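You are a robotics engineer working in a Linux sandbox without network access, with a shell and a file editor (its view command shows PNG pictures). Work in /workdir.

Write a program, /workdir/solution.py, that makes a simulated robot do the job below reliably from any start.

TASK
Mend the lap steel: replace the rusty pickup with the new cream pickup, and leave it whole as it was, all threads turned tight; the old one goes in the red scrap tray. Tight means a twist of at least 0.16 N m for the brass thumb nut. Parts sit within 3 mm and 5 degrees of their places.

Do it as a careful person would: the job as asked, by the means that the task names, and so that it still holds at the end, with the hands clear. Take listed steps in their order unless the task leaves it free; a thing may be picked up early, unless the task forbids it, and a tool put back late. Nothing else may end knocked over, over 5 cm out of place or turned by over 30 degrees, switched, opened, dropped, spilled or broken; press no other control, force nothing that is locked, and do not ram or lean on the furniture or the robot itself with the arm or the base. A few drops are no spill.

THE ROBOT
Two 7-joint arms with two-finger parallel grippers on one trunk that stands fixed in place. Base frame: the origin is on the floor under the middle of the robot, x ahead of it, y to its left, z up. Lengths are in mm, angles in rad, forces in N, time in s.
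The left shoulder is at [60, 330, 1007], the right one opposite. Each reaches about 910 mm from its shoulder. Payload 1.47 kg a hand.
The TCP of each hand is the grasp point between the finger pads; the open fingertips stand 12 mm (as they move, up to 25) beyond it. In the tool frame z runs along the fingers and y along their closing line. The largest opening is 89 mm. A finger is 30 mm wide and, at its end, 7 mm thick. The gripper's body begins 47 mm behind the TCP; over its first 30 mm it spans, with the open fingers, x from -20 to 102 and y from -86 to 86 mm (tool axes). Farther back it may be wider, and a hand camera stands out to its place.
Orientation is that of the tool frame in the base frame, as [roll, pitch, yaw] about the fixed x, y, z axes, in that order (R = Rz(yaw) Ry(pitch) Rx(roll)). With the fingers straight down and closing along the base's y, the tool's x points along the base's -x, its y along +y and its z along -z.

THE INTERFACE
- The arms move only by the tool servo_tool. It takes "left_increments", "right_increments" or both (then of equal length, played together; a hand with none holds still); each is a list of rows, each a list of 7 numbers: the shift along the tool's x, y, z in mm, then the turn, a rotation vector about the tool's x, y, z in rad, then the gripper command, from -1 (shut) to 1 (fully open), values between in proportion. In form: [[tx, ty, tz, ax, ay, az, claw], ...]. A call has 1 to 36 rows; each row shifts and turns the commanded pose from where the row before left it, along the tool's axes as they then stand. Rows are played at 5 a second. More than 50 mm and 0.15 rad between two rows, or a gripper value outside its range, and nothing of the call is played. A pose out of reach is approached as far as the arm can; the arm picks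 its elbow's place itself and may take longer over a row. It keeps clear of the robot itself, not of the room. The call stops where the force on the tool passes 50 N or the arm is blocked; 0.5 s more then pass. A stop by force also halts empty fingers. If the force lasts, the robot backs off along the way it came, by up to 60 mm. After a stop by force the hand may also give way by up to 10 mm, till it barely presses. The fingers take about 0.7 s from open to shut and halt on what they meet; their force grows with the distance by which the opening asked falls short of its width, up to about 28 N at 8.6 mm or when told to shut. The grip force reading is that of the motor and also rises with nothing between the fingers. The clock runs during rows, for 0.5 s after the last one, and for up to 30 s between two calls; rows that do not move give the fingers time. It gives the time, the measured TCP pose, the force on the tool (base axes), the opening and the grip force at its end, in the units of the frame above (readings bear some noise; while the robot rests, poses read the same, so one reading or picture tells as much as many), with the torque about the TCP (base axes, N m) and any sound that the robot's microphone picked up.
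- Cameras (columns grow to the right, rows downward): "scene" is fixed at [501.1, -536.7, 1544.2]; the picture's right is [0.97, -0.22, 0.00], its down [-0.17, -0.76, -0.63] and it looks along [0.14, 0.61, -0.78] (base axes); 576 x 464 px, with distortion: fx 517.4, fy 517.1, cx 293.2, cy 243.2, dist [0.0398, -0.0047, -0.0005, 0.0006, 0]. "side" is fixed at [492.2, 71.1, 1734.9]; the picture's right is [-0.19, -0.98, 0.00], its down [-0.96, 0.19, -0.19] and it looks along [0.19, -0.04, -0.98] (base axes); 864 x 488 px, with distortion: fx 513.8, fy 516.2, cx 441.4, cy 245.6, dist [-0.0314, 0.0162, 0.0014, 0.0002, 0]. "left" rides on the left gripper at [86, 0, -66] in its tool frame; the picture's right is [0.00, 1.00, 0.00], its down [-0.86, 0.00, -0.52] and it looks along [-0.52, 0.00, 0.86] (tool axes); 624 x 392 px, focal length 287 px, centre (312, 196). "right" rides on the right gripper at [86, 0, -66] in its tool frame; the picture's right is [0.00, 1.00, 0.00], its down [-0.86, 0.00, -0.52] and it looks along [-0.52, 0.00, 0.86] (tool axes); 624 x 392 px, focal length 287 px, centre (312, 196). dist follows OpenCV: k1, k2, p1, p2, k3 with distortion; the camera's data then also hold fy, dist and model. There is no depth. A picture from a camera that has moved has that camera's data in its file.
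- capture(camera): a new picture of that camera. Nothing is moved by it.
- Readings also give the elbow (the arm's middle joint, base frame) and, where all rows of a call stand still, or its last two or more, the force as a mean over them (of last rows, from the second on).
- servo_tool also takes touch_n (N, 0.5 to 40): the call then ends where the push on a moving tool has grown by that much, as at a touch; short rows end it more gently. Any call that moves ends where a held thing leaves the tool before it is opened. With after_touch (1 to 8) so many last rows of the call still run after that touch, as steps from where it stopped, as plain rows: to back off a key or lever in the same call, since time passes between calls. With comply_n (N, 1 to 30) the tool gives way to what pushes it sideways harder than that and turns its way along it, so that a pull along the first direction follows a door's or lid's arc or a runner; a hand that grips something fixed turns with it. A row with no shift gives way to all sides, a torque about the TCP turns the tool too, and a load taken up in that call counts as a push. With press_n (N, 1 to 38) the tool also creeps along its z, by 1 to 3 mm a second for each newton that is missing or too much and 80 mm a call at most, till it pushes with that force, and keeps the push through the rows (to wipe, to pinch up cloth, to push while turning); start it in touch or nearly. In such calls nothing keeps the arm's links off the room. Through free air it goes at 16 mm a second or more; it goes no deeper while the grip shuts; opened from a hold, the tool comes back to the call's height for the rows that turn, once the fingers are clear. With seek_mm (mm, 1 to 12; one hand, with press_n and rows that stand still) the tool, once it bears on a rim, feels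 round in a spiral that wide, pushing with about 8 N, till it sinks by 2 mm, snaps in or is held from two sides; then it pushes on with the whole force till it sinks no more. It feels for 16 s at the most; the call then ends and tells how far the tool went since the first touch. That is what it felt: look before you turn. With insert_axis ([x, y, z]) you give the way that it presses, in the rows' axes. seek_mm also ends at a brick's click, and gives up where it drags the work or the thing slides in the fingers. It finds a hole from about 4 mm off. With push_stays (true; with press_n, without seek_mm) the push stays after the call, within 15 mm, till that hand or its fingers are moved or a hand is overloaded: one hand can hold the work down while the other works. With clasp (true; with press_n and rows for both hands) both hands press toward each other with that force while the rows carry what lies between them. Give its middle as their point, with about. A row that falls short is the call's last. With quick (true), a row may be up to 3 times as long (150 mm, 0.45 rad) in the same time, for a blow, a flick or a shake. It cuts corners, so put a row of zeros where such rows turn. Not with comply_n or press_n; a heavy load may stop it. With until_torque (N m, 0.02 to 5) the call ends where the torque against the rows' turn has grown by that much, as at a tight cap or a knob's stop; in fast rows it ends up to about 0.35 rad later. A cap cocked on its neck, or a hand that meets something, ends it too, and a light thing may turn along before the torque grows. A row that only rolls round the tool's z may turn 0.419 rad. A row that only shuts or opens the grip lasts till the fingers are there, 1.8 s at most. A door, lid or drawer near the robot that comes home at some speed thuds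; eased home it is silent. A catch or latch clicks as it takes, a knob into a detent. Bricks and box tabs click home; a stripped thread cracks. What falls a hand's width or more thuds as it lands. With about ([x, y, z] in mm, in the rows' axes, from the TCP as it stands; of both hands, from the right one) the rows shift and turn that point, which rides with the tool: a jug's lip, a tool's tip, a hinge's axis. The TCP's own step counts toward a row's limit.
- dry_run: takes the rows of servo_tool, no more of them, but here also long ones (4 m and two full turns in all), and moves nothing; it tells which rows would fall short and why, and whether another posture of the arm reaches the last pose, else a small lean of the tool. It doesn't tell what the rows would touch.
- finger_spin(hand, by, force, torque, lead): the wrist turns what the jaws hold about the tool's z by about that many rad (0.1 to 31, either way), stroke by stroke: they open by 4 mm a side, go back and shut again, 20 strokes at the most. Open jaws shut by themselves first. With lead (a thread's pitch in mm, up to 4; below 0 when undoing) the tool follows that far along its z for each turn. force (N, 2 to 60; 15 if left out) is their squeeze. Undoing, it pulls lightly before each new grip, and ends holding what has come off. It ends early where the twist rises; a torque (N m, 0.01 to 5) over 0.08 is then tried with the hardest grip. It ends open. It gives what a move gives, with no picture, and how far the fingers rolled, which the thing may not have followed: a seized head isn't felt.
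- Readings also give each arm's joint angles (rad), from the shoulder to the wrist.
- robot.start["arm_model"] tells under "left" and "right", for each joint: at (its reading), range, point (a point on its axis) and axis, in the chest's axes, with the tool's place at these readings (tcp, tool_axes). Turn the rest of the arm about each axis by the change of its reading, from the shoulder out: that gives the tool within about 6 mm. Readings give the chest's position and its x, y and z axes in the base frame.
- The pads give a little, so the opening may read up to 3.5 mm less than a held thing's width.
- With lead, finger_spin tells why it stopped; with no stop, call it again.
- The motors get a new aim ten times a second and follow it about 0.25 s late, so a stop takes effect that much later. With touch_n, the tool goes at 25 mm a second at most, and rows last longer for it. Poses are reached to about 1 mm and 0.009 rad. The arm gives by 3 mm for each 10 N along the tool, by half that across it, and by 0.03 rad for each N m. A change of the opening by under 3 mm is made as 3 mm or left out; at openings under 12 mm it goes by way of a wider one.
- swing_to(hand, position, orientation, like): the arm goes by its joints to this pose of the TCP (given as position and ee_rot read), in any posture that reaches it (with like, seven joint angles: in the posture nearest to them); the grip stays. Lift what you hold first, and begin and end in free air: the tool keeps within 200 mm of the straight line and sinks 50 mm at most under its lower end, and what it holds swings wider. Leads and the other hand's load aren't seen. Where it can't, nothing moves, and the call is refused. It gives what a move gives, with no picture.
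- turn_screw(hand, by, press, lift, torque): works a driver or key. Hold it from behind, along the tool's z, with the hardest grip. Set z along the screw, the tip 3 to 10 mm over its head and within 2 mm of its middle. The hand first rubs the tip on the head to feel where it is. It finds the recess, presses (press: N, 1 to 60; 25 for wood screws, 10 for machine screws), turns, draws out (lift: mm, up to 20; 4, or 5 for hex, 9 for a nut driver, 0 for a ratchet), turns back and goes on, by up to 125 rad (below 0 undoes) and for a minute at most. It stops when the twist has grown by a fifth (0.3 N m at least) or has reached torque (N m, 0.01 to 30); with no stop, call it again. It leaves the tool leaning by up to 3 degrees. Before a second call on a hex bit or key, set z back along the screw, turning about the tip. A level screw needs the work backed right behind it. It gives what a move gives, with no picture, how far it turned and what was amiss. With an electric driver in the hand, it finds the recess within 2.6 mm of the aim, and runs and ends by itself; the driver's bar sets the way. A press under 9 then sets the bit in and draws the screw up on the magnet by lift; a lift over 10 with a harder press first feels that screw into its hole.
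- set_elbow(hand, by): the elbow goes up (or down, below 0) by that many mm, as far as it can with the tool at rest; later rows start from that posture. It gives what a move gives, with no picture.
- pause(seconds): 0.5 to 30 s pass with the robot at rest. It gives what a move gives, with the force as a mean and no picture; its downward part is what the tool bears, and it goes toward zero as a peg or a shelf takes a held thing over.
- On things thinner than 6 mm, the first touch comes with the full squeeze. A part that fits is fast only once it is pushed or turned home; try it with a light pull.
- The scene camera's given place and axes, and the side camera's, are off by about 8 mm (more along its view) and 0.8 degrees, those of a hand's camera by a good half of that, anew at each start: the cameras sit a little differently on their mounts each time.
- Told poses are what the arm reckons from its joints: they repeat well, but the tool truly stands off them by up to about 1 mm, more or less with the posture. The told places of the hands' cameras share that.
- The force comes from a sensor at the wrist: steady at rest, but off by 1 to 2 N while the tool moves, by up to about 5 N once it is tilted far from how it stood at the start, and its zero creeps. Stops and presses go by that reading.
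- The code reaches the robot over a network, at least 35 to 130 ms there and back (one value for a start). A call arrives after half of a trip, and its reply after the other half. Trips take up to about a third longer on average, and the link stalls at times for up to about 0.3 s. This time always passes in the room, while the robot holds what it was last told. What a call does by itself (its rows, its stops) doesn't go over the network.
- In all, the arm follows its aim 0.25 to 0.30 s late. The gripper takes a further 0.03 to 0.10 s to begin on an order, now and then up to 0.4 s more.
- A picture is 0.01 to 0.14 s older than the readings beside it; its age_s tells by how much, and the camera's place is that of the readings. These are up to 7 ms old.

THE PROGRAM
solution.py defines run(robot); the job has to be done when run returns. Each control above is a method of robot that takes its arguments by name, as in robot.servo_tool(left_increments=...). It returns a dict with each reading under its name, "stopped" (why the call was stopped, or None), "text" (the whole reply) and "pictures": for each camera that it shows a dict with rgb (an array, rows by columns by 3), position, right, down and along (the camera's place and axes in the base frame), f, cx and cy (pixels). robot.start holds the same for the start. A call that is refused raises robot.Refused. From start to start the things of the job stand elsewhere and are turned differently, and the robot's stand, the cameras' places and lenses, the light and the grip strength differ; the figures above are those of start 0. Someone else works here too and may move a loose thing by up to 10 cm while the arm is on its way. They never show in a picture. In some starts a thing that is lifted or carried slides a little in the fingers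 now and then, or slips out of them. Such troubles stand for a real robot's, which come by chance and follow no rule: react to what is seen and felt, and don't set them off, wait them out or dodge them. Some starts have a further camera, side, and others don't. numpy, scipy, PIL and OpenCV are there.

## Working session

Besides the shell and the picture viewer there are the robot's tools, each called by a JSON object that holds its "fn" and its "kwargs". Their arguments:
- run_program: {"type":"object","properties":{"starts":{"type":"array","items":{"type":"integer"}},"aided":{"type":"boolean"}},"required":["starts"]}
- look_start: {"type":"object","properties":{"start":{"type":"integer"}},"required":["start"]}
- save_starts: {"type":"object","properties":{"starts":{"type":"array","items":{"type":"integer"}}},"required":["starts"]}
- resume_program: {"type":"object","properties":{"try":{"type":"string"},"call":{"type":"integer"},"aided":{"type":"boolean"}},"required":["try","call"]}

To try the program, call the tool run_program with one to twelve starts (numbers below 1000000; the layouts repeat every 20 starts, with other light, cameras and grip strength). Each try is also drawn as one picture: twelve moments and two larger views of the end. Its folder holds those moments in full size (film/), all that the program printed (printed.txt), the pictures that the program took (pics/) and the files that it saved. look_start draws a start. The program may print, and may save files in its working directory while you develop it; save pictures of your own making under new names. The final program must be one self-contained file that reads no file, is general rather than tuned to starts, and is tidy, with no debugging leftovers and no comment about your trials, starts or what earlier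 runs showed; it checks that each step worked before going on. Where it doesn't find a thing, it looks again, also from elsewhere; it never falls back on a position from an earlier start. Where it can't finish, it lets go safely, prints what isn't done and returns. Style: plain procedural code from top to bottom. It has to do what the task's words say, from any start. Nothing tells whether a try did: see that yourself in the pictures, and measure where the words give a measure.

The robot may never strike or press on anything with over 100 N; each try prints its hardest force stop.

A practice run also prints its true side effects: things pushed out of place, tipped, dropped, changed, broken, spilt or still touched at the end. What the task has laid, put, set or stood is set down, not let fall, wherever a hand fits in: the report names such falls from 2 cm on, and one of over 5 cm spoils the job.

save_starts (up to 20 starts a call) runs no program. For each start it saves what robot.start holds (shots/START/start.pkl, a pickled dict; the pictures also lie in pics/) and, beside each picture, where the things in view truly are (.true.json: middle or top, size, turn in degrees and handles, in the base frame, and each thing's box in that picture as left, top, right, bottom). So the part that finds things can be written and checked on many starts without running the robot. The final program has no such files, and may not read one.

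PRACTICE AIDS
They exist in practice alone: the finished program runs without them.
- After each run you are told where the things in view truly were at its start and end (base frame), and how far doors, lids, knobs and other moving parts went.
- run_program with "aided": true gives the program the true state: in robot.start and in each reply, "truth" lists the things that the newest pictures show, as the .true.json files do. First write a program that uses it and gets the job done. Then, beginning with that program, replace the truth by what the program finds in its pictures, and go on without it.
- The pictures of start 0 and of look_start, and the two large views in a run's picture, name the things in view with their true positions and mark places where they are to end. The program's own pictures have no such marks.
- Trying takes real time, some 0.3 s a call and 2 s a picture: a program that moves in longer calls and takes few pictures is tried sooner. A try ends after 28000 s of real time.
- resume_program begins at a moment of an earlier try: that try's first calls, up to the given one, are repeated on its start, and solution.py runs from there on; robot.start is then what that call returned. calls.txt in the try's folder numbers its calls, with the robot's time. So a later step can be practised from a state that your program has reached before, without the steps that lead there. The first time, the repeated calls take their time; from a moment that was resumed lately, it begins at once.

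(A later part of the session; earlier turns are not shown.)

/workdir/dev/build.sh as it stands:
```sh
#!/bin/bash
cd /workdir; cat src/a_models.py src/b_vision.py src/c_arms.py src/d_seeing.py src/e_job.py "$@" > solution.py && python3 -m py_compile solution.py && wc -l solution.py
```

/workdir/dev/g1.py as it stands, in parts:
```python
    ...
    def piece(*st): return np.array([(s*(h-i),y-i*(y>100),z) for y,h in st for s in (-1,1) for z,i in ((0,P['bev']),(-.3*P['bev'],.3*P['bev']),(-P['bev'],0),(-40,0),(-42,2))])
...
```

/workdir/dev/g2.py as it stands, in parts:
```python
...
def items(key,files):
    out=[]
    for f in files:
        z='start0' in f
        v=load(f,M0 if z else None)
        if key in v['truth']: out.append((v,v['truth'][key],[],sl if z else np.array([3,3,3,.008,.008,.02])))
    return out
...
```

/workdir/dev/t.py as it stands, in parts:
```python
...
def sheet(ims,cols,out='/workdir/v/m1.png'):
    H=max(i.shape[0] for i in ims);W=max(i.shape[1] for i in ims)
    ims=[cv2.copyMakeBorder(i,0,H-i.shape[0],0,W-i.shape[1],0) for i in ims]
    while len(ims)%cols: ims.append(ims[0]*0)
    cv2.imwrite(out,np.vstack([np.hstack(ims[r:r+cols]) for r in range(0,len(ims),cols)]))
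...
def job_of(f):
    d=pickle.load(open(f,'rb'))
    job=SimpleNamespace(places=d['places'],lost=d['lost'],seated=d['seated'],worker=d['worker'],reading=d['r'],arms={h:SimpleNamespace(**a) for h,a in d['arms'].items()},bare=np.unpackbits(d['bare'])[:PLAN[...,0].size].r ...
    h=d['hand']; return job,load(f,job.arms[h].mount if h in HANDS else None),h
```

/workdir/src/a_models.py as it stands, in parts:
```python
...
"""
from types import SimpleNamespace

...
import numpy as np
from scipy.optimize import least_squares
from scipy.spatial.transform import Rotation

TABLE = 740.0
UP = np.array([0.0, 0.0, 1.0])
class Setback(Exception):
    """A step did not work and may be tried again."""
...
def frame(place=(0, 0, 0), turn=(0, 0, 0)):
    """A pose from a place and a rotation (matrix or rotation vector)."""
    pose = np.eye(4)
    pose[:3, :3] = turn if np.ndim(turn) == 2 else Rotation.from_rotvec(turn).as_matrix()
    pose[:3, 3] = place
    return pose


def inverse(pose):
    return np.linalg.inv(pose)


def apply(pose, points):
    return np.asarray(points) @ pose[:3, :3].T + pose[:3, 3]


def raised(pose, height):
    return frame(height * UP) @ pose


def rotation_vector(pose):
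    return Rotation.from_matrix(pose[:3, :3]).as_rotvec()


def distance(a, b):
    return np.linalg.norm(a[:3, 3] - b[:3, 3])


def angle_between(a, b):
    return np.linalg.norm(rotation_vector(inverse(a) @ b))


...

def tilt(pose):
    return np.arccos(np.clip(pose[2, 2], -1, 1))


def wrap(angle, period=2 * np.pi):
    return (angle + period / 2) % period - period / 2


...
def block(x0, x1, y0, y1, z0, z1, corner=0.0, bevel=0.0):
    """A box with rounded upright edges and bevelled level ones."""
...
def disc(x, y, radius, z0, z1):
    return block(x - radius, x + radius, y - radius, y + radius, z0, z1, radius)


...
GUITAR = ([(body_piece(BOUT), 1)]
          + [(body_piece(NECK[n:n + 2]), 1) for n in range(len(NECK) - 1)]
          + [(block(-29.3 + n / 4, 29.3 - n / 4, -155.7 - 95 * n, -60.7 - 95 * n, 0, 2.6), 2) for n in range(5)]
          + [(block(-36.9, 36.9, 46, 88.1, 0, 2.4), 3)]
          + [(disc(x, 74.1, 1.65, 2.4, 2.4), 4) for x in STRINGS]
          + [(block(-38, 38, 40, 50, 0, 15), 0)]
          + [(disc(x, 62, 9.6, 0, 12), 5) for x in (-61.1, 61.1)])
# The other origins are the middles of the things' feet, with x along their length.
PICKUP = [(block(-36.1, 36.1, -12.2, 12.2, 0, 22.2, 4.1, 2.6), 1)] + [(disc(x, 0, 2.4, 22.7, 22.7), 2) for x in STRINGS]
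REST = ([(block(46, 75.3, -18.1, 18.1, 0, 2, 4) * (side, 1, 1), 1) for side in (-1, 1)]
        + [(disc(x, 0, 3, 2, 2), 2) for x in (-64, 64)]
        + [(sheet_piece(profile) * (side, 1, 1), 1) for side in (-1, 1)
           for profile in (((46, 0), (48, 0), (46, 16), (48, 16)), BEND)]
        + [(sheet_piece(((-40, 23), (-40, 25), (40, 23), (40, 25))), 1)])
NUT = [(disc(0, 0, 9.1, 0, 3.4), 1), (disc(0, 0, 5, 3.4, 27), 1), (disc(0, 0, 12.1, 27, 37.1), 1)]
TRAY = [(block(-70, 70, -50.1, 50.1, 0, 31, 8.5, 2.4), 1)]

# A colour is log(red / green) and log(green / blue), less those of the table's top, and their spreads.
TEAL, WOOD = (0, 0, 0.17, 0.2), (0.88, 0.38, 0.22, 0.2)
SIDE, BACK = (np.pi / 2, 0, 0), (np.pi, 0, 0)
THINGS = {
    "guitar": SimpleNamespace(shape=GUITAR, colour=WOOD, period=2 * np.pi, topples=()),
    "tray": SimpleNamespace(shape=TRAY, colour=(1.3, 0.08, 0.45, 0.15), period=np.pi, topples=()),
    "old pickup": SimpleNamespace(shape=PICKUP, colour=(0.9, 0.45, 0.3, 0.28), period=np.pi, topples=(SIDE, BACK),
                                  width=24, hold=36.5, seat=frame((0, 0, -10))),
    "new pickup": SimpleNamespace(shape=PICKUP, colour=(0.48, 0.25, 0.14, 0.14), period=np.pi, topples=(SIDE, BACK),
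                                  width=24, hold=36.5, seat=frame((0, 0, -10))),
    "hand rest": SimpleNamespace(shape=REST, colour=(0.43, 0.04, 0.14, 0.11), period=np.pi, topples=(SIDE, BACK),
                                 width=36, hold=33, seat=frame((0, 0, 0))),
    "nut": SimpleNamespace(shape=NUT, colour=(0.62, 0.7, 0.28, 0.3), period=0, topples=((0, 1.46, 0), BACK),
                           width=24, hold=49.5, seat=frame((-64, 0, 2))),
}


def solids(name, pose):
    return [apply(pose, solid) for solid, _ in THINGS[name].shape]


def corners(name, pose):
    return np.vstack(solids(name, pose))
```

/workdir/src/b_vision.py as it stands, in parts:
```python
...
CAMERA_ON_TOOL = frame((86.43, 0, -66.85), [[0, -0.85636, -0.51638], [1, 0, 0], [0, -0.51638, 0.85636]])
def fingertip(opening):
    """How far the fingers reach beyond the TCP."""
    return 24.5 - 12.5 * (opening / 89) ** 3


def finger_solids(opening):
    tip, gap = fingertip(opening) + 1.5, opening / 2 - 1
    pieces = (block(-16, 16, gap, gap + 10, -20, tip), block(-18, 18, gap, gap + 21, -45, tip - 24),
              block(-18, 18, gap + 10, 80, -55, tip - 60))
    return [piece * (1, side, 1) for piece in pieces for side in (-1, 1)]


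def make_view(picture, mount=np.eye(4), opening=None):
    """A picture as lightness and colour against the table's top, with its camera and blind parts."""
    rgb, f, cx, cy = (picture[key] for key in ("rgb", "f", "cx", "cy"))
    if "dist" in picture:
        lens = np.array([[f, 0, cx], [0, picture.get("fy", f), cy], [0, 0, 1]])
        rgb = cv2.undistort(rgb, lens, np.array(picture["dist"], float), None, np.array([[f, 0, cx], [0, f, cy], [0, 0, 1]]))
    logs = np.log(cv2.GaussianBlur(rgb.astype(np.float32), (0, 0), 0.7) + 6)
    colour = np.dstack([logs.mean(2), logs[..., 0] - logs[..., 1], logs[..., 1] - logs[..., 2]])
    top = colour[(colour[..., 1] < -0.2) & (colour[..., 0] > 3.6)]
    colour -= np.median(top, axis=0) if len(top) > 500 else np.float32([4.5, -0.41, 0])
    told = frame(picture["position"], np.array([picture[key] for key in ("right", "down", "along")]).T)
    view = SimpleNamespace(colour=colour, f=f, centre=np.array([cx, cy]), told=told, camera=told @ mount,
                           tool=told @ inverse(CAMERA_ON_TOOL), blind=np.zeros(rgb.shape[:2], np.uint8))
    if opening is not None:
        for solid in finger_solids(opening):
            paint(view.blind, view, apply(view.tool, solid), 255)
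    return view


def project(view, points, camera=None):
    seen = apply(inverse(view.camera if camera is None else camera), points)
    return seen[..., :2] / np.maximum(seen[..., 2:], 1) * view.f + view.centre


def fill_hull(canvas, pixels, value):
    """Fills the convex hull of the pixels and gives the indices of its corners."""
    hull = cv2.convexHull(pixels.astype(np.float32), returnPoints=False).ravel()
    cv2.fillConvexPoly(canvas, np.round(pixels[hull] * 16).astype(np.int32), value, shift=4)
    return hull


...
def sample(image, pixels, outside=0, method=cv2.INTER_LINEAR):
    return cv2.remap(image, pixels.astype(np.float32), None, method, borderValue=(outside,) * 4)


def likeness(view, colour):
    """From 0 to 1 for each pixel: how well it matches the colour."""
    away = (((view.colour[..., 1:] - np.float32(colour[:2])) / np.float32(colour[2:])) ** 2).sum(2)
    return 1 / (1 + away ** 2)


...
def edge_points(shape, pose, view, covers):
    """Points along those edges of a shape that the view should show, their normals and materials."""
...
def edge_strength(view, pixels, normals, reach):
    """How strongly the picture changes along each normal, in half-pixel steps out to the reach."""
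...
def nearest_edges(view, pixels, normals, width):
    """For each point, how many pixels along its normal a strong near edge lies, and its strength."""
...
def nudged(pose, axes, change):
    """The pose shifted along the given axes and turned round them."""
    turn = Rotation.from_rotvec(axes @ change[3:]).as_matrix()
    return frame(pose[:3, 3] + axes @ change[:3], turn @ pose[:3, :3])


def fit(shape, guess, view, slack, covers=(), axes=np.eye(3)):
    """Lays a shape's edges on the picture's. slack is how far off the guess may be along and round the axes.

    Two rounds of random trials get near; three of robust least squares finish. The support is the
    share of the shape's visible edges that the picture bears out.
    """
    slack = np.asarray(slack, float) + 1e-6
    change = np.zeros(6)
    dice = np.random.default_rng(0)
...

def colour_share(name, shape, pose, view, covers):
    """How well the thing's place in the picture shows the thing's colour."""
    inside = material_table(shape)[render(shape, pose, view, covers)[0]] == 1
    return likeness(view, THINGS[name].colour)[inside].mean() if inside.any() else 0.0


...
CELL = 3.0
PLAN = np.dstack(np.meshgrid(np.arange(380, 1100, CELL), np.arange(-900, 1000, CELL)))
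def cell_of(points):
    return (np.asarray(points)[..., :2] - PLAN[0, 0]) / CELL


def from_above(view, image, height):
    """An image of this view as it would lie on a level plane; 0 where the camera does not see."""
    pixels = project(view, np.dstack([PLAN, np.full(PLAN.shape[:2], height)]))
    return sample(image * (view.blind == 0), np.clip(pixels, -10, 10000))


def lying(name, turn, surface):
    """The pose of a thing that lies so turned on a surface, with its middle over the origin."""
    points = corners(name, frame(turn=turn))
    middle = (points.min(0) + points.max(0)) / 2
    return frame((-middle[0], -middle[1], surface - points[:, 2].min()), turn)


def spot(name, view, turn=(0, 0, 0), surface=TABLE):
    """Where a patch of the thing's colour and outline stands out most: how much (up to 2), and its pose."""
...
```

View /workdir/v/m1.png

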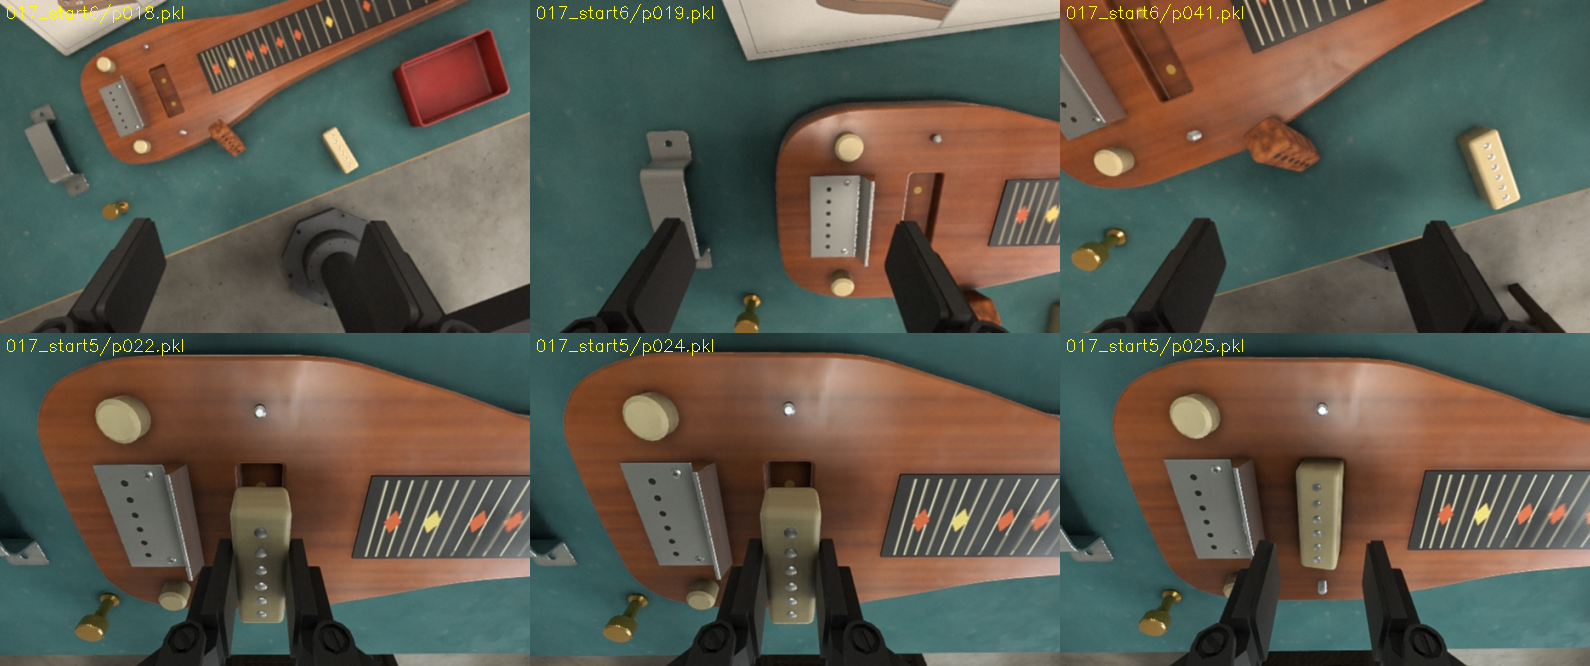

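```bash
cd /workdir && cat > dev/f1.py <<'EOF'
exec(open('/workdir/dev/t.py').read())
fs=['runs/015_start0/p017.pkl','runs/017_start3/p023.pkl','runs/017_start3/p024.pkl','runs/017_start6/p018.pkl','runs/017_start6/p041.pkl','runs/017_start5/p017.pkl']
ims=[]
for f in fs:
    job,v,h=job_of(f)
    L=v.colour[...,0]
    def n(a,lo,hi): return cv2.cvtColor(np.uint8(np.clip((a-lo)/(hi-lo),0,1)*255),cv2.COLOR_GRAY2BGR)
    band=cv2.GaussianBlur(L,(0,0),0.8)-cv2.GaussianBlur(L,(0,0),3)
    rough=cv2.medianBlur(np.uint8(np.clip(abs(band)*2000,0,255)),9)/2000
    row=[v.rgb[:,:,::-1],n(v.colour[...,1],0.5,1.3),n(v.colour[...,2],0,0.9),n(rough,0,0.04)]
    ims+=[cv2.resize(i[40:330,110:510],None,fx=1,fy=1) for i in row]
sheet(ims,4)
EOF
python3 dev/f1.py
```

```text
(no output)
```

View /workdir/v/m1.png

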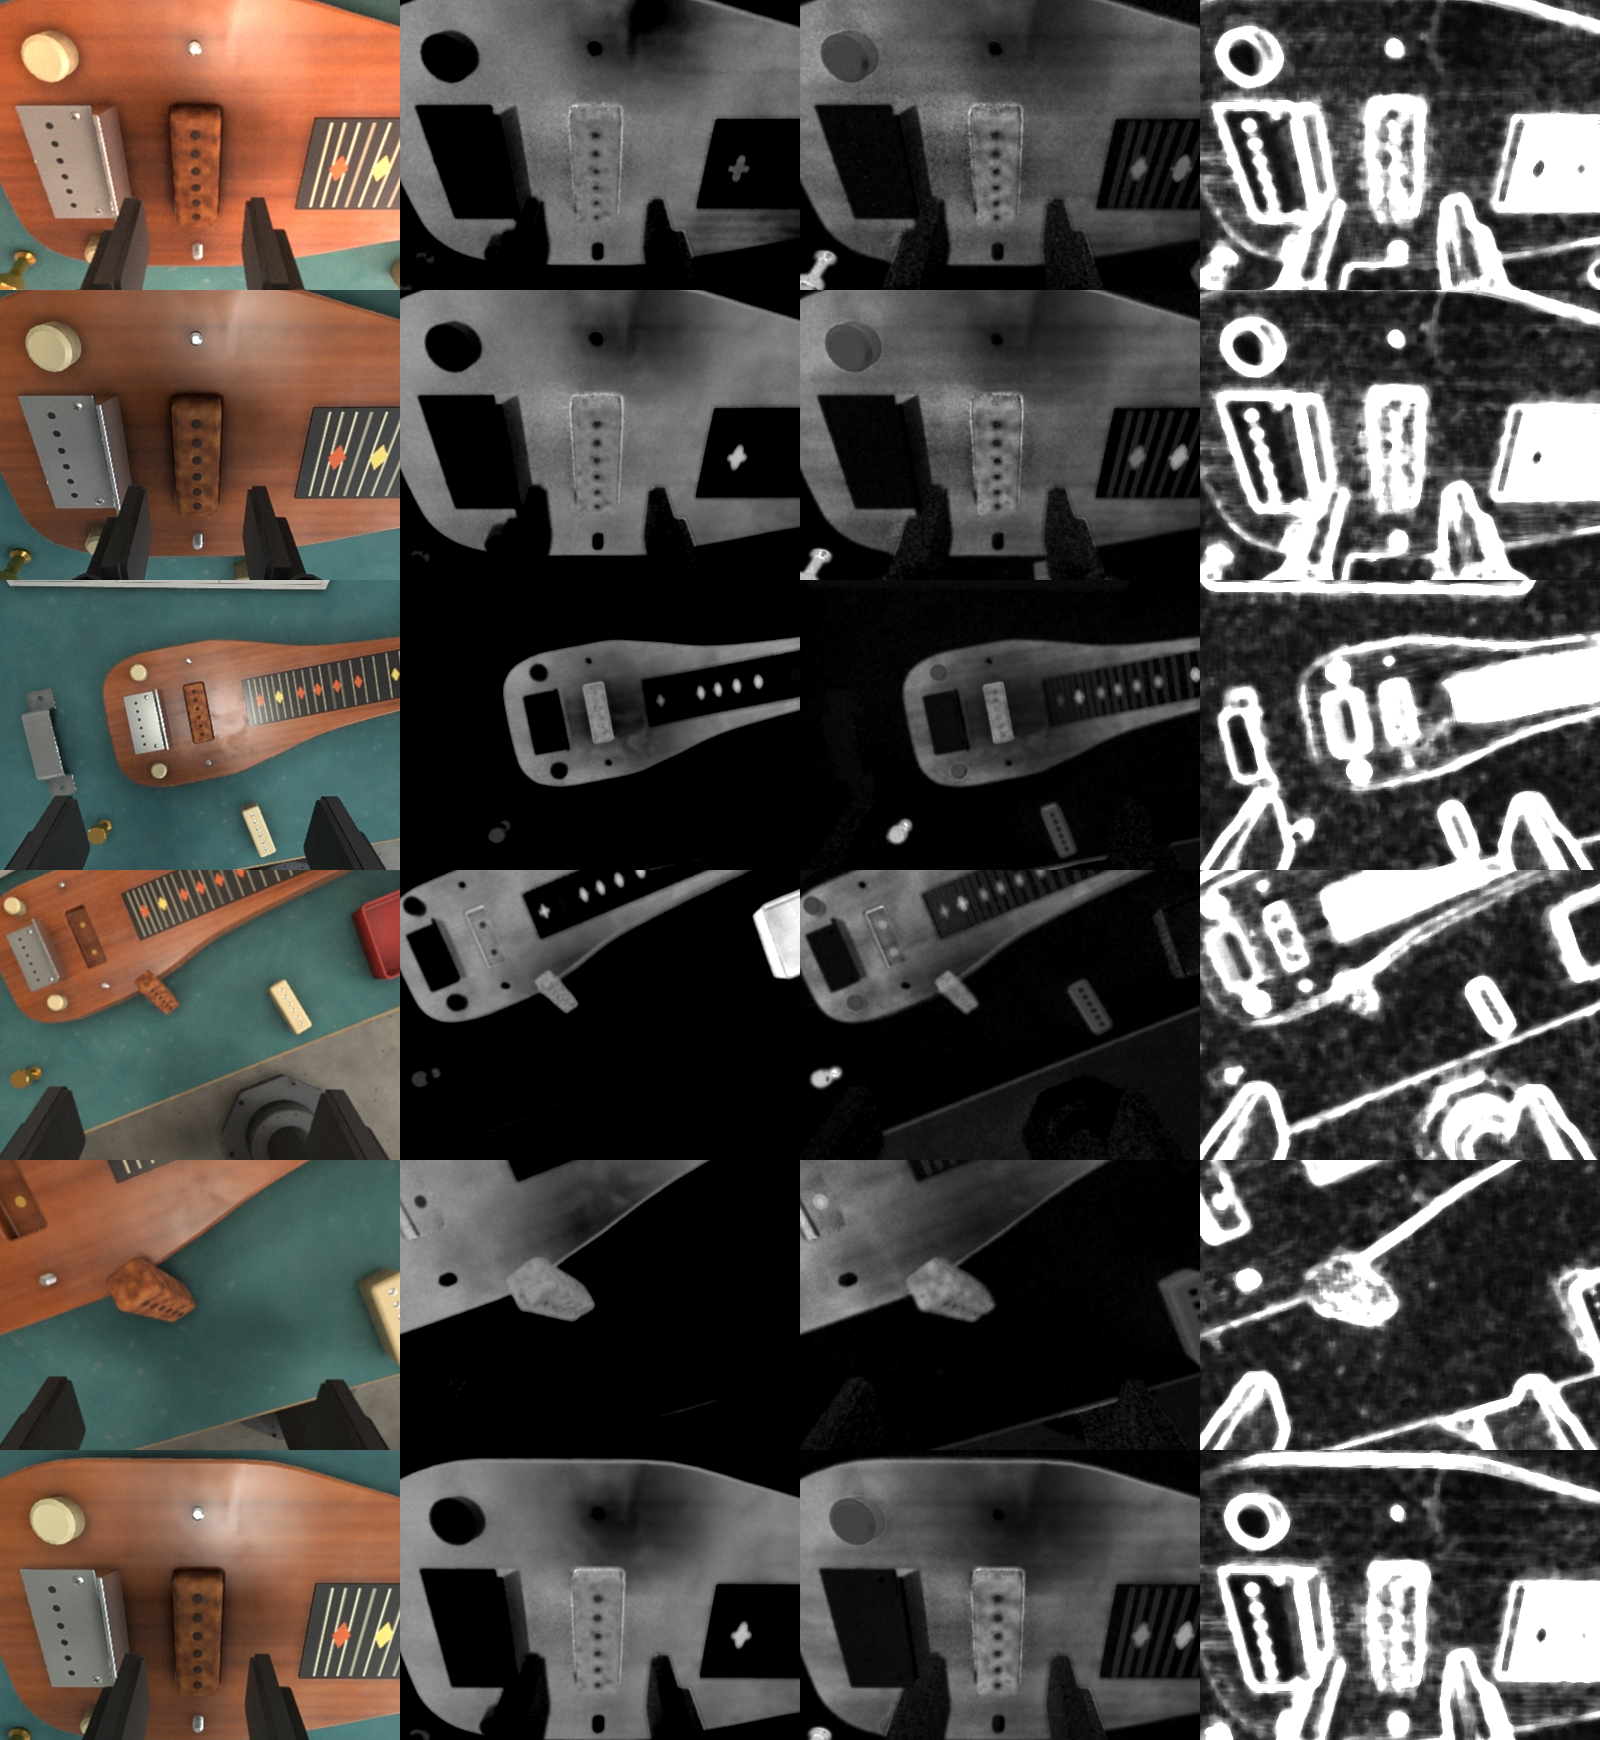

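```bash
cd /workdir && cp -r src src_v1 && python3 - <<'EOF'
p='src/a_models.py'; s=open(p).read()
s=s.replace("from scipy.optimize import least_squares\n","from scipy.optimize import least_squares\nfrom scipy.spatial import ConvexHull\n")
s=s.replace("""          + [(block(-38, 38, 40, 50, 0, 15), 0)]
""","""          + [(block(-38, 38, 40, 50, 0, 15), 0)]
          + [(disc(x, 0, 3, 0, 10), 0) for x in (-64, 64)]
""")
s=s[:s.index("TRAY = [(block")]+'''TRAY = [(block(-70, 70, -50.1, 50.1, 0, 31, 8.5, 2.4), 1)]
TRAY_WALLS = [wall * (side, side, 1) for side in (-1, 1)
              for wall in (block(66, 70, -50, 50, 0, 31), block(-70, 70, 46, 50, 0, 31))]
POCKET = block(-37, 37, -13, 13, -10, 0)


def skin(pieces, count):
    """Points spread evenly over the faces of convex solids, and their normals, each as long as its share of area."""
    hulls = [ConvexHull(piece) for piece in pieces if np.ptp(piece[:, 2]) > 0]
    triangles = np.vstack([hull.points[hull.simplices] for hull in hulls])
    normals = np.vstack([hull.equations[:, :3] for hull in hulls])
    areas = np.linalg.norm(np.cross(triangles[:, 1] - triangles[:, 0], triangles[:, 2] - triangles[:, 0]), axis=1) / 2
    picks = np.searchsorted(np.cumsum(areas), (np.arange(count) + 0.5) * areas.sum() / count)
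    shares = np.random.default_rng(0).dirichlet((1, 1, 1), count)
    return (triangles[picks] * shares[..., None]).sum(1), normals[picks] * areas.sum() / count


# A colour is log(red / green) and log(green / blue), less those of the table's top, and their spreads.
TEAL, WOOD = (0, 0, 0.17, 0.2), (0.88, 0.38, 0.22, 0.2)
# A part is held by its width, with the TCP so far above its foot; it rights itself from a tilt up to steady.
# Its pinches are the other ways to take it: the closing axis, the width there and the point between the pads.
PICKUP_WAYS = dict(shape=PICKUP, period=np.pi, width=24, hold=36.5, seat=frame((0, 0, -10)), steady=0.45,
                   pinches=[((1, 0, 0), 72, (0, 0, 11))]
                   + [(axis, width, (x, 0, 11)) for axis, width in (((0, 1, 0), 24), (UP, 22)) for x in (-20, 0, 20)])
THINGS = {
    "guitar": SimpleNamespace(shape=GUITAR, colour=WOOD, period=2 * np.pi),
    "tray": SimpleNamespace(shape=TRAY, colour=(1.3, 0.08, 0.45, 0.15), period=np.pi),
    "old pickup": SimpleNamespace(colour=(0.9, 0.45, 0.3, 0.28), **PICKUP_WAYS),
    "new pickup": SimpleNamespace(colour=(0.48, 0.25, 0.14, 0.14), **PICKUP_WAYS),
    "hand rest": SimpleNamespace(shape=REST, colour=(0.43, 0.04, 0.14, 0.11), period=np.pi, width=36, hold=33,
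                                 seat=frame(), steady=0.2, pinches=[((0, 1, 0), 36, (x, 0, 21)) for x in (-30, 0, 30)]),
    "nut": SimpleNamespace(shape=NUT, colour=(0.62, 0.7, 0.28, 0.3), period=0, width=24, hold=49.5,
                           seat=frame((-64, 0, 2)), steady=0.08,
                           pinches=[(UP, 37, (0, 0, 18.5))]
                           + [((np.cos(a), np.sin(a), 0), 24, (0, 0, 31)) for a in np.arange(16) * np.pi / 16]),
}
PARTS = ("old pickup", "new pickup", "hand rest", "nut")


def solids(name, pose=np.eye(4)):
    pieces = TRAY_WALLS if name == "tray" else [solid for solid, _ in THINGS[name].shape]
    return [apply(pose, piece) for piece in pieces]


def corners(name, pose=np.eye(4)):
    return np.vstack(solids(name, pose))


def middle(name, pose=np.eye(4)):
    points = corners(name)
    return apply(pose, (points.min(0) + points.max(0)) / 2)


def twin(name, pose, like):
    """The same pose of a symmetric thing, turned about its own z to be nearest to another pose."""
    between, period = inverse(pose) @ like, THINGS[name].period
    turn = roll_of(between)
    return pose @ frame(turn=(turn - wrap(turn, period) if period else turn) * UP)
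'''
s=s.replace('''def tilt(pose):''','''def roll_of(pose):
    """The part of a rotation that goes round z."""
    return np.arctan2(pose[1, 0] - pose[0, 1], pose[0, 0] + pose[1, 1])


def tilt(pose):''')
open(p,'w').write(s)

p='src/b_vision.py'; s=open(p).read()
a=s.index("def finger_solids"); b=s.index("def make_view")
s=s[:a]+'''def finger_solids(opening, margin=0.0):
    tip, gap = fingertip(opening) + margin, opening / 2 - 0.7 * margin
    pieces = (block(-15 - margin, 15 + margin, gap, gap + 7.5 + 1.7 * margin, -20, tip),
              block(-18, 18, gap, gap + 21, -45, tip - 24), block(-18, 18, gap + 10, 80, -55, tip - 60))
    return [piece * (1, side, 1) for piece in pieces for side in (-1, 1)]


'''+s[b:]
s=s.replace("for solid in finger_solids(opening):","for solid in finger_solids(opening, 1.5):")
a=s.index("def fit(shape"); b=s.index("def colour_share")
s=s[:a]+'''def fit(shape, guess, views, slack, covers=(), axes=np.eye(3)):
    """Lays a shape's edges on the pictures'. slack is how far off the guess may be along and round the axes.

    Two rounds of random trials get near; three of robust least squares finish. The support is the
    share of the shape's visible edges that the pictures bear out.
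    """
    slack = np.asarray(slack, float) + 1e-6
    change = np.zeros(6)
    dice = np.random.default_rng(0)
    for spread, width in ((1, 2.5), (0.3, 1.2), (0, 2.5), (0, 1.5), (0, 1.2)):
        pose = nudged(guess, axes, change * slack)
        shifted = [nudged(guess, axes, (change + unit / 100) * slack) for unit in np.eye(6)]
        seen = []
        for view in views:
            points, normals, materials = edge_points(shape, pose, view, covers)
            pixels = project(view, apply(pose, points))
            moves = np.array([project(view, apply(other, points)) for other in shifted]) - pixels
            if len(points):
                seen.append((view, pixels, normals, points, materials, 100 * (moves * normals).sum(2).T))
        if sum(len(item[1]) for item in seen) < 20:
            return SimpleNamespace(pose=guess, support=0.0, merit=0.0)
        pixels, normals, points, materials, slopes = (np.concatenate(column) for column in list(zip(*seen))[1:])
        if spread:
            reach = int(min(70, 4 + 2.5 * spread * np.linalg.norm(slopes, axis=1).max()))
            strength = np.vstack([edge_strength(*item[:3], reach) for item in seen])
            strength = cv2.GaussianBlur(strength / (strength + 0.15), (0, 0), 2 * width, sigmaY=0.01)
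            trials = dice.normal(size=(3000, 6)) * spread * dice.uniform(0, 1, (3000, 1)) ** 0.3
            columns = np.clip(np.round(2 * (slopes @ trials.T + reach)).astype(int), 0, 4 * reach)
            change = change + trials[np.take_along_axis(strength, columns, 1).mean(0).argmax()]
            continue
        offset, strength = np.hstack([nearest_edges(*item[:3], width) for item in seen])
        swell = 0.4 * (materials[:, None] == np.unique(materials))  # blur widens or narrows each material
        system = np.c_[slopes, swell]
        prior = np.append(change, np.zeros(swell.shape[1]))
        step = np.zeros(len(prior))
        for _ in range(8):
            weight = strength ** 2 / (strength ** 2 + 0.01) / (1 + ((offset - system @ step) / (0.4 * width)) ** 2)
            step = np.linalg.solve(system.T @ (system * weight[:, None]) + np.eye(len(prior)),
                                   system.T @ (weight * offset) - prior)
        change = change + step[:6]
    good = (abs(offset - system @ step) < 1) & (strength > 0.07)
    targets = pixels + normals * (offset - swell @ step[6:])[:, None]
    return SimpleNamespace(pose=nudged(guess, axes, change * slack), support=good.mean(),
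                           merit=good.sum() - (~good).sum(), marks=good[materials == 2],
                           points=points[good], normals=normals[good], targets=targets[good])


'''+s[b:]
a=s.index("def lying(")
s=s[:a]+'''def spot(name, view):
    """Where a patch of the thing's colour and outline stands out most on the table: how much (up to 2), and its pose."""
    thing, points = THINGS[name], corners(name)
    level = frame((TABLE - points[:, 2].min()) * UP)
    contrast = from_above(view, likeness(view, thing.colour) - likeness(view, TEAL), TABLE + 0.65 * np.ptp(points[:, 2]))
    radius = int(np.linalg.norm(points[:, :2], axis=1).max() / CELL) + 6
    best = 0.0, level
    for yaw in np.arange(0, thing.period or 0.01, min(0.17, 8 / radius)):
        pose = frame(turn=yaw * UP) @ level
        layer = np.zeros((2 * radius + 1,) * 2, np.uint8)
        for solid, material in thing.shape:
            fill_hull(layer, apply(pose, solid)[:, :2] / CELL + radius, 1 if material == 1 or name != "guitar" else 2)
        ring = cv2.dilate(layer, np.ones((11, 11))).astype(bool) & ~cv2.dilate(layer, np.ones((3, 3))).astype(bool)
        stencil = (layer == 1) / (layer == 1).sum() - ring / ring.sum()
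        _, score, _, (column, row) = cv2.minMaxLoc(cv2.filter2D(contrast, -1, stencil, borderType=cv2.BORDER_CONSTANT))
        if score > best[0]:
            best = score, frame((*PLAN[row, column], 0)) @ pose
    return best
'''
s=s.replace('''def from_above(''','''def at_cells(plan, points, outside):
    """What a map of the table holds under the points."""
    return sample(plan, np.atleast_3d(cell_of(points).T).T if points.ndim == 2 else cell_of(points), outside, cv2.INTER_NEAREST)


def from_above(''') if False else s
open(p,'w').write(s)
EOF
cat > src/c_arms.py <<'EOF'


# ---------------------------------------------------------------- the arms

HANDS = ("left", "right")
HANG = frame(turn=np.diag([1.0, -1.0, -1.0]))  # fingers down, camera on the +x side
HAND_BODY = [block(-20, 30, -86, 86, -77, -47), block(30, 102, -40, 40, -100, -47), disc(0, 0, 48, -250, -90)]
TRAVEL_HEIGHT = TABLE + 135
CLEARANCE = 9
OPEN = 89


def begin(robot):
    """All that the program keeps track of."""
    job = SimpleNamespace(robot=robot, reading=robot.start, arms={}, worker=None, places={}, lost=set(),
                          seated={"old pickup", "hand rest", "nut"}, bare=np.zeros(PLAN.shape[:2], bool))
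    for hand in HANDS:
        shoulder = np.add(robot.start["chest position"], robot.start["arm_model"][hand]["point"][0])
        job.arms[hand] = SimpleNamespace(shoulder=shoulder, aim=tool_pose(job, hand), opening=OPEN,
                                         mount=np.eye(4), held=None, grip=None, width=0)
    return job


def tool_pose(job, hand):
    return frame(job.reading[hand + "_position"], Rotation.from_euler("xyz", job.reading[hand + "_ee_rot"]).as_matrix())


def outward(job, hand, place):
    """The direction from the shoulder to a place."""
    x, y = place[:2] - job.arms[hand].shoulder[:2]
    return np.arctan2(y, x)


def nearest_hands(job, place):
    return sorted(HANDS, key=lambda hand: np.linalg.norm(place - job.arms[hand].shoulder))


def within_reach(job, hand, pose):
    """The wrist lies 247 mm behind the TCP and 76 mm aside; the arm must not be quite stretched."""
    wrist = apply(pose, (0, 0, -247)) - job.arms[hand].shoulder
    along = wrist @ pose[:3, 2]
    return np.hypot(along, np.linalg.norm(wrist - along * pose[:3, 2]) - 76) < 634


def height_map(job, without=None):
    heights = np.full(PLAN.shape[:2], TABLE, np.float32)
    known = [solid for name, pose in job.places.items() if name != without for solid in solids(name, pose)]
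    for solid in sorted(known, key=lambda solid: solid[:, 2].max()):
        fill_hull(heights, cell_of(solid), float(solid[:, 2].max()))
    return heights


def headroom(heights, points):
    """How far the points could sink before one of them met something."""
    return (points[:, 2] - sample(heights, cell_of(points)[None], TABLE, cv2.INTER_NEAREST)[0]).min()


@cache
def hand_points(opening):
    """Points all over a hand, in the tool's frame."""
    fingers = finger_solids(opening)
    return np.vstack([*fingers, skin(fingers[:2], 900)[0], skin(fingers[2:], 400)[0], skin(HAND_BODY, 700)[0]])


def way_between(job, hand, start, goal, step):
    """The poses along a straight move that rolls the wrist the way its last joint has room."""
    turn = inverse(start) @ goal
    roll = roll_of(turn)
    if abs(roll) > 0.3:
        joint = job.reading[hand + "_joint angles"][6] * (-1 if hand == "left" else 1)
        roll = wrap(joint + roll) - joint
    lean = rotation_vector(turn @ frame(turn=-roll * UP))
    shift = goal[:3, 3] - start[:3, 3]
    count = int(max(np.linalg.norm(shift) / step, (abs(roll) + np.linalg.norm(lean)) / 0.14)) + 1
    return [frame(share * shift) @ start @ frame(turn=share * lean) @ frame(turn=share * roll * UP)
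            for share in np.linspace(0, 1, count + 1)[1:]]


def is_holding(job, hand, width):
    return job.reading[hand + "_gripper_force"] > 8 and abs(job.reading[hand + "_opening"] - width) < 5


def follow(job, hand, poses, opening=None, **options):
    """Moves the tool through these poses. With a touch asked for, tells whether it ended so."""
    arm = job.arms[hand]
    arm.opening = arm.opening if opening is None else opening
    steps = [inverse(a) @ b for a, b in zip([arm.aim, *poses], poses)]
    rows = [[*step[:3, 3].tolist(), *rotation_vector(step).tolist(), 2 * arm.opening / OPEN - 1] for step in steps]
    for first in range(0, len(rows), 36):
        job.reading = job.robot.servo_tool(**{hand + "_increments": rows[first:first + 36]}, **options)
        if job.reading["stopped"]:
            break
    stopped, reached, goal = job.reading["stopped"], tool_pose(job, hand), poses[-1]
    aim, way = goal, (goal - arm.aim)[:3, 3]
    if stopped and way.any():
        aim = frame(way * ((reached - goal)[:3, 3] @ way) / (way @ way)) @ goal
    # The robot keeps its commanded pose between calls, and a reading is only a coarse sample of it.
    close = distance(aim, reached) < 2.5 and angle_between(aim, reached) < 0.025
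    error = np.append((reached - aim)[:3, 3], rotation_vector(reached @ inverse(aim)))
    arm.aim = nudged(aim, np.eye(3), 0.3 * error) if close else reached
    if arm.held:
        name = arm.held
        job.places[name] = reached @ inverse(arm.grip)
        if not is_holding(job, hand, arm.width):
            arm.held = None
            job.lost.add(name)
            raise Setback(f"the {name} slipped from the fingers")
    if not options and (stopped or distance(goal, reached) > 8 or angle_between(goal, reached) > 0.08):
        raise Setback(f"the {hand} arm did not get there ({stopped or 'it fell short'})")
    return bool(stopped)


def move(job, hand, goal, opening=None, step=40, **options):
    return follow(job, hand, way_between(job, hand, job.arms[hand].aim, goal, step), opening, **options)


def set_jaws(job, hand, opening):
    follow(job, hand, [job.arms[hand].aim] * 5, opening)


def spin(job, hand, **options):
    """Lets the robot turn the nut stroke by stroke; gives its reason for stopping early."""
    job.reading = job.robot.finger_spin(hand=hand, force=25, **options)
    arm = job.arms[hand]
    arm.aim = tool_pose(job, hand)
    arm.opening = 0 if is_holding(job, hand, THINGS["nut"].width) else job.reading[hand + "_opening"]
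    return job.reading["stopped"]


def go_over(job, hand, goal, height, opening):
    """Up to the height, across and down; straight there if the goal is close by."""
    start = job.arms[hand].aim
    if np.linalg.norm((goal - start)[:2, 3]) > 12 or angle_between(start, goal) > 0.2:
        if start[2, 3] < height - 3:
            move(job, hand, raised(start, height - start[2, 3]), step=20)
        if goal[2, 3] < height - 3:
            move(job, hand, raised(goal, height - goal[2, 3]), opening, step=30)
    move(job, hand, goal, opening, step=30)


def go_home(job, hand):
    """Takes an empty hand out of the way, to its own side."""
    home = frame(job.arms[hand].shoulder * (1, 1.3, 1) + (350, 0, 0)) @ HANG
    if distance(job.arms[hand].aim, home) > 20:
        go_over(job, hand, home, TRAVEL_HEIGHT + 60, OPEN)


def travel(job, hand, goal, opening=OPEN):
    """Takes an empty hand to a pose, over all that is on the table."""
    go_home(job, HANDS[hand == "left"])
    go_over(job, hand, goal, TRAVEL_HEIGHT, opening)


def carry(job, hand, pose):
    """Carries the held part to just above a pose, low over whatever lies on the way, so that it cannot fall far."""
    arm = job.arms[hand]
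    heights = cv2.dilate(height_map(job, arm.held), cv2.getStructuringElement(cv2.MORPH_ELLIPSE, (5, 5)))
    part = solids(arm.held, inverse(arm.grip))
    load = np.vstack([hand_points(arm.width), skin(part, 800)[0], *part])
    way = [arm.aim, *way_between(job, hand, arm.aim, pose @ arm.grip, 10)]
    floors = [tool[2, 3] - headroom(heights, apply(tool, load)) for tool in way]
    poses = [arm.aim]
    for n, tool in enumerate(way):
        height = max(floors[max(n - 1, 0):n + 2]) + CLEARANCE
        poses += way_between(job, hand, poses[-1], raised(tool, height - tool[2, 3]), 13)
    follow(job, hand, poses[1:])


def outlook(job, hand, place, reach, aside=0.0, lean=0.0):
    """A tool pose whose camera sees a place from so far; aside turns it from facing the shoulder."""
    away = outward(job, hand, place)
    seen_at = apply(CAMERA_ON_TOOL, (0, -0.09 * reach, reach))
    for lean in np.arange(lean, 1.0, 0.06):
        leaning = frame(place, lean * np.array([np.sin(away), -np.cos(away), 0]))
        pose = leaning @ frame(turn=(away + aside) * UP) @ HANG @ frame(-seen_at)
        if within_reach(job, hand, pose):
            break
    return pose
EOF
sed -i 's/^from types import SimpleNamespace/from functools import cache\nfrom types import SimpleNamespace/' src/a_models.py; python3 --version; python3 -c "
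import pickle;d=pickle.load(open('shots/0/start.pkl','rb'));print(d['arm_model']['left']['range'])"; cat shots/0/pics/000_scene.true.json | head -c 1500
```

```text
Python 3.13.15
[[-3.05433, 3.05433], [-2.02458, 2.05949], [-3.05433, 3.05433], [-0.05236, 3.15905], [-3.05433, 3.05433], [-1.65806, 3.10669], [-3.05433, 3.05433]]
{"time_s": 0.0, "things": [{"name": "new cream pickup", "centre": [594.0, -16.0, 751.0], "size": [24.0, 72.0, 22.0], "yaw": 176.0, "tilt": 0, "foot_top_z": [740.0, 762.0], "box": [279, 268, 297, 306]}, {"name": "chrome hand rest", "centre": [735.0, 200.0, 794.0], "size": [36.0, 150.0, 25.0], "yaw": -90.0, "tilt": 0, "foot_top_z": [782.0, 807.0], "box": [295, 163, 370, 193]}, {"name": "brass thumb nut", "centre": [671.0, 200.0, 803.0], "size": [24.0, 24.0, 38.0], "yaw": -90.0, "tilt": 0, "foot_top_z": [784.0, 821.0], "box": [296, 167, 308, 188]}, {"name": "rusty pickup", "centre": [735.0, 200.0, 783.0], "size": [24.0, 72.0, 22.0], "yaw": -90.0, "tilt": 0, "foot_top_z": [772.0, 794.0], "box": [314, 176, 351, 188]}, {"name": "scrap", "top": [595.0, -200.0, 744.0], "size": [134.0, 94.0], "yaw": -90.0}, {"name": "red scrap tray", "centre": [595.0, -200.0, 755.0], "size": [140.0, 100.0, 30.0], "yaw": -90.0, "tilt": 0, "foot_top_z": [740.0, 770.0], "box": [274, 332, 356, 432]}, {"name": "lap steel guitar", "centre": [735.0, -82.0, 768.0], "size": [793.0, 172.0, 56.0], "yaw": -90.0, "tilt": 0, "foot_top_z": [740.0, 796.0], "box": [286, 142, 494, 489]}]}
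```

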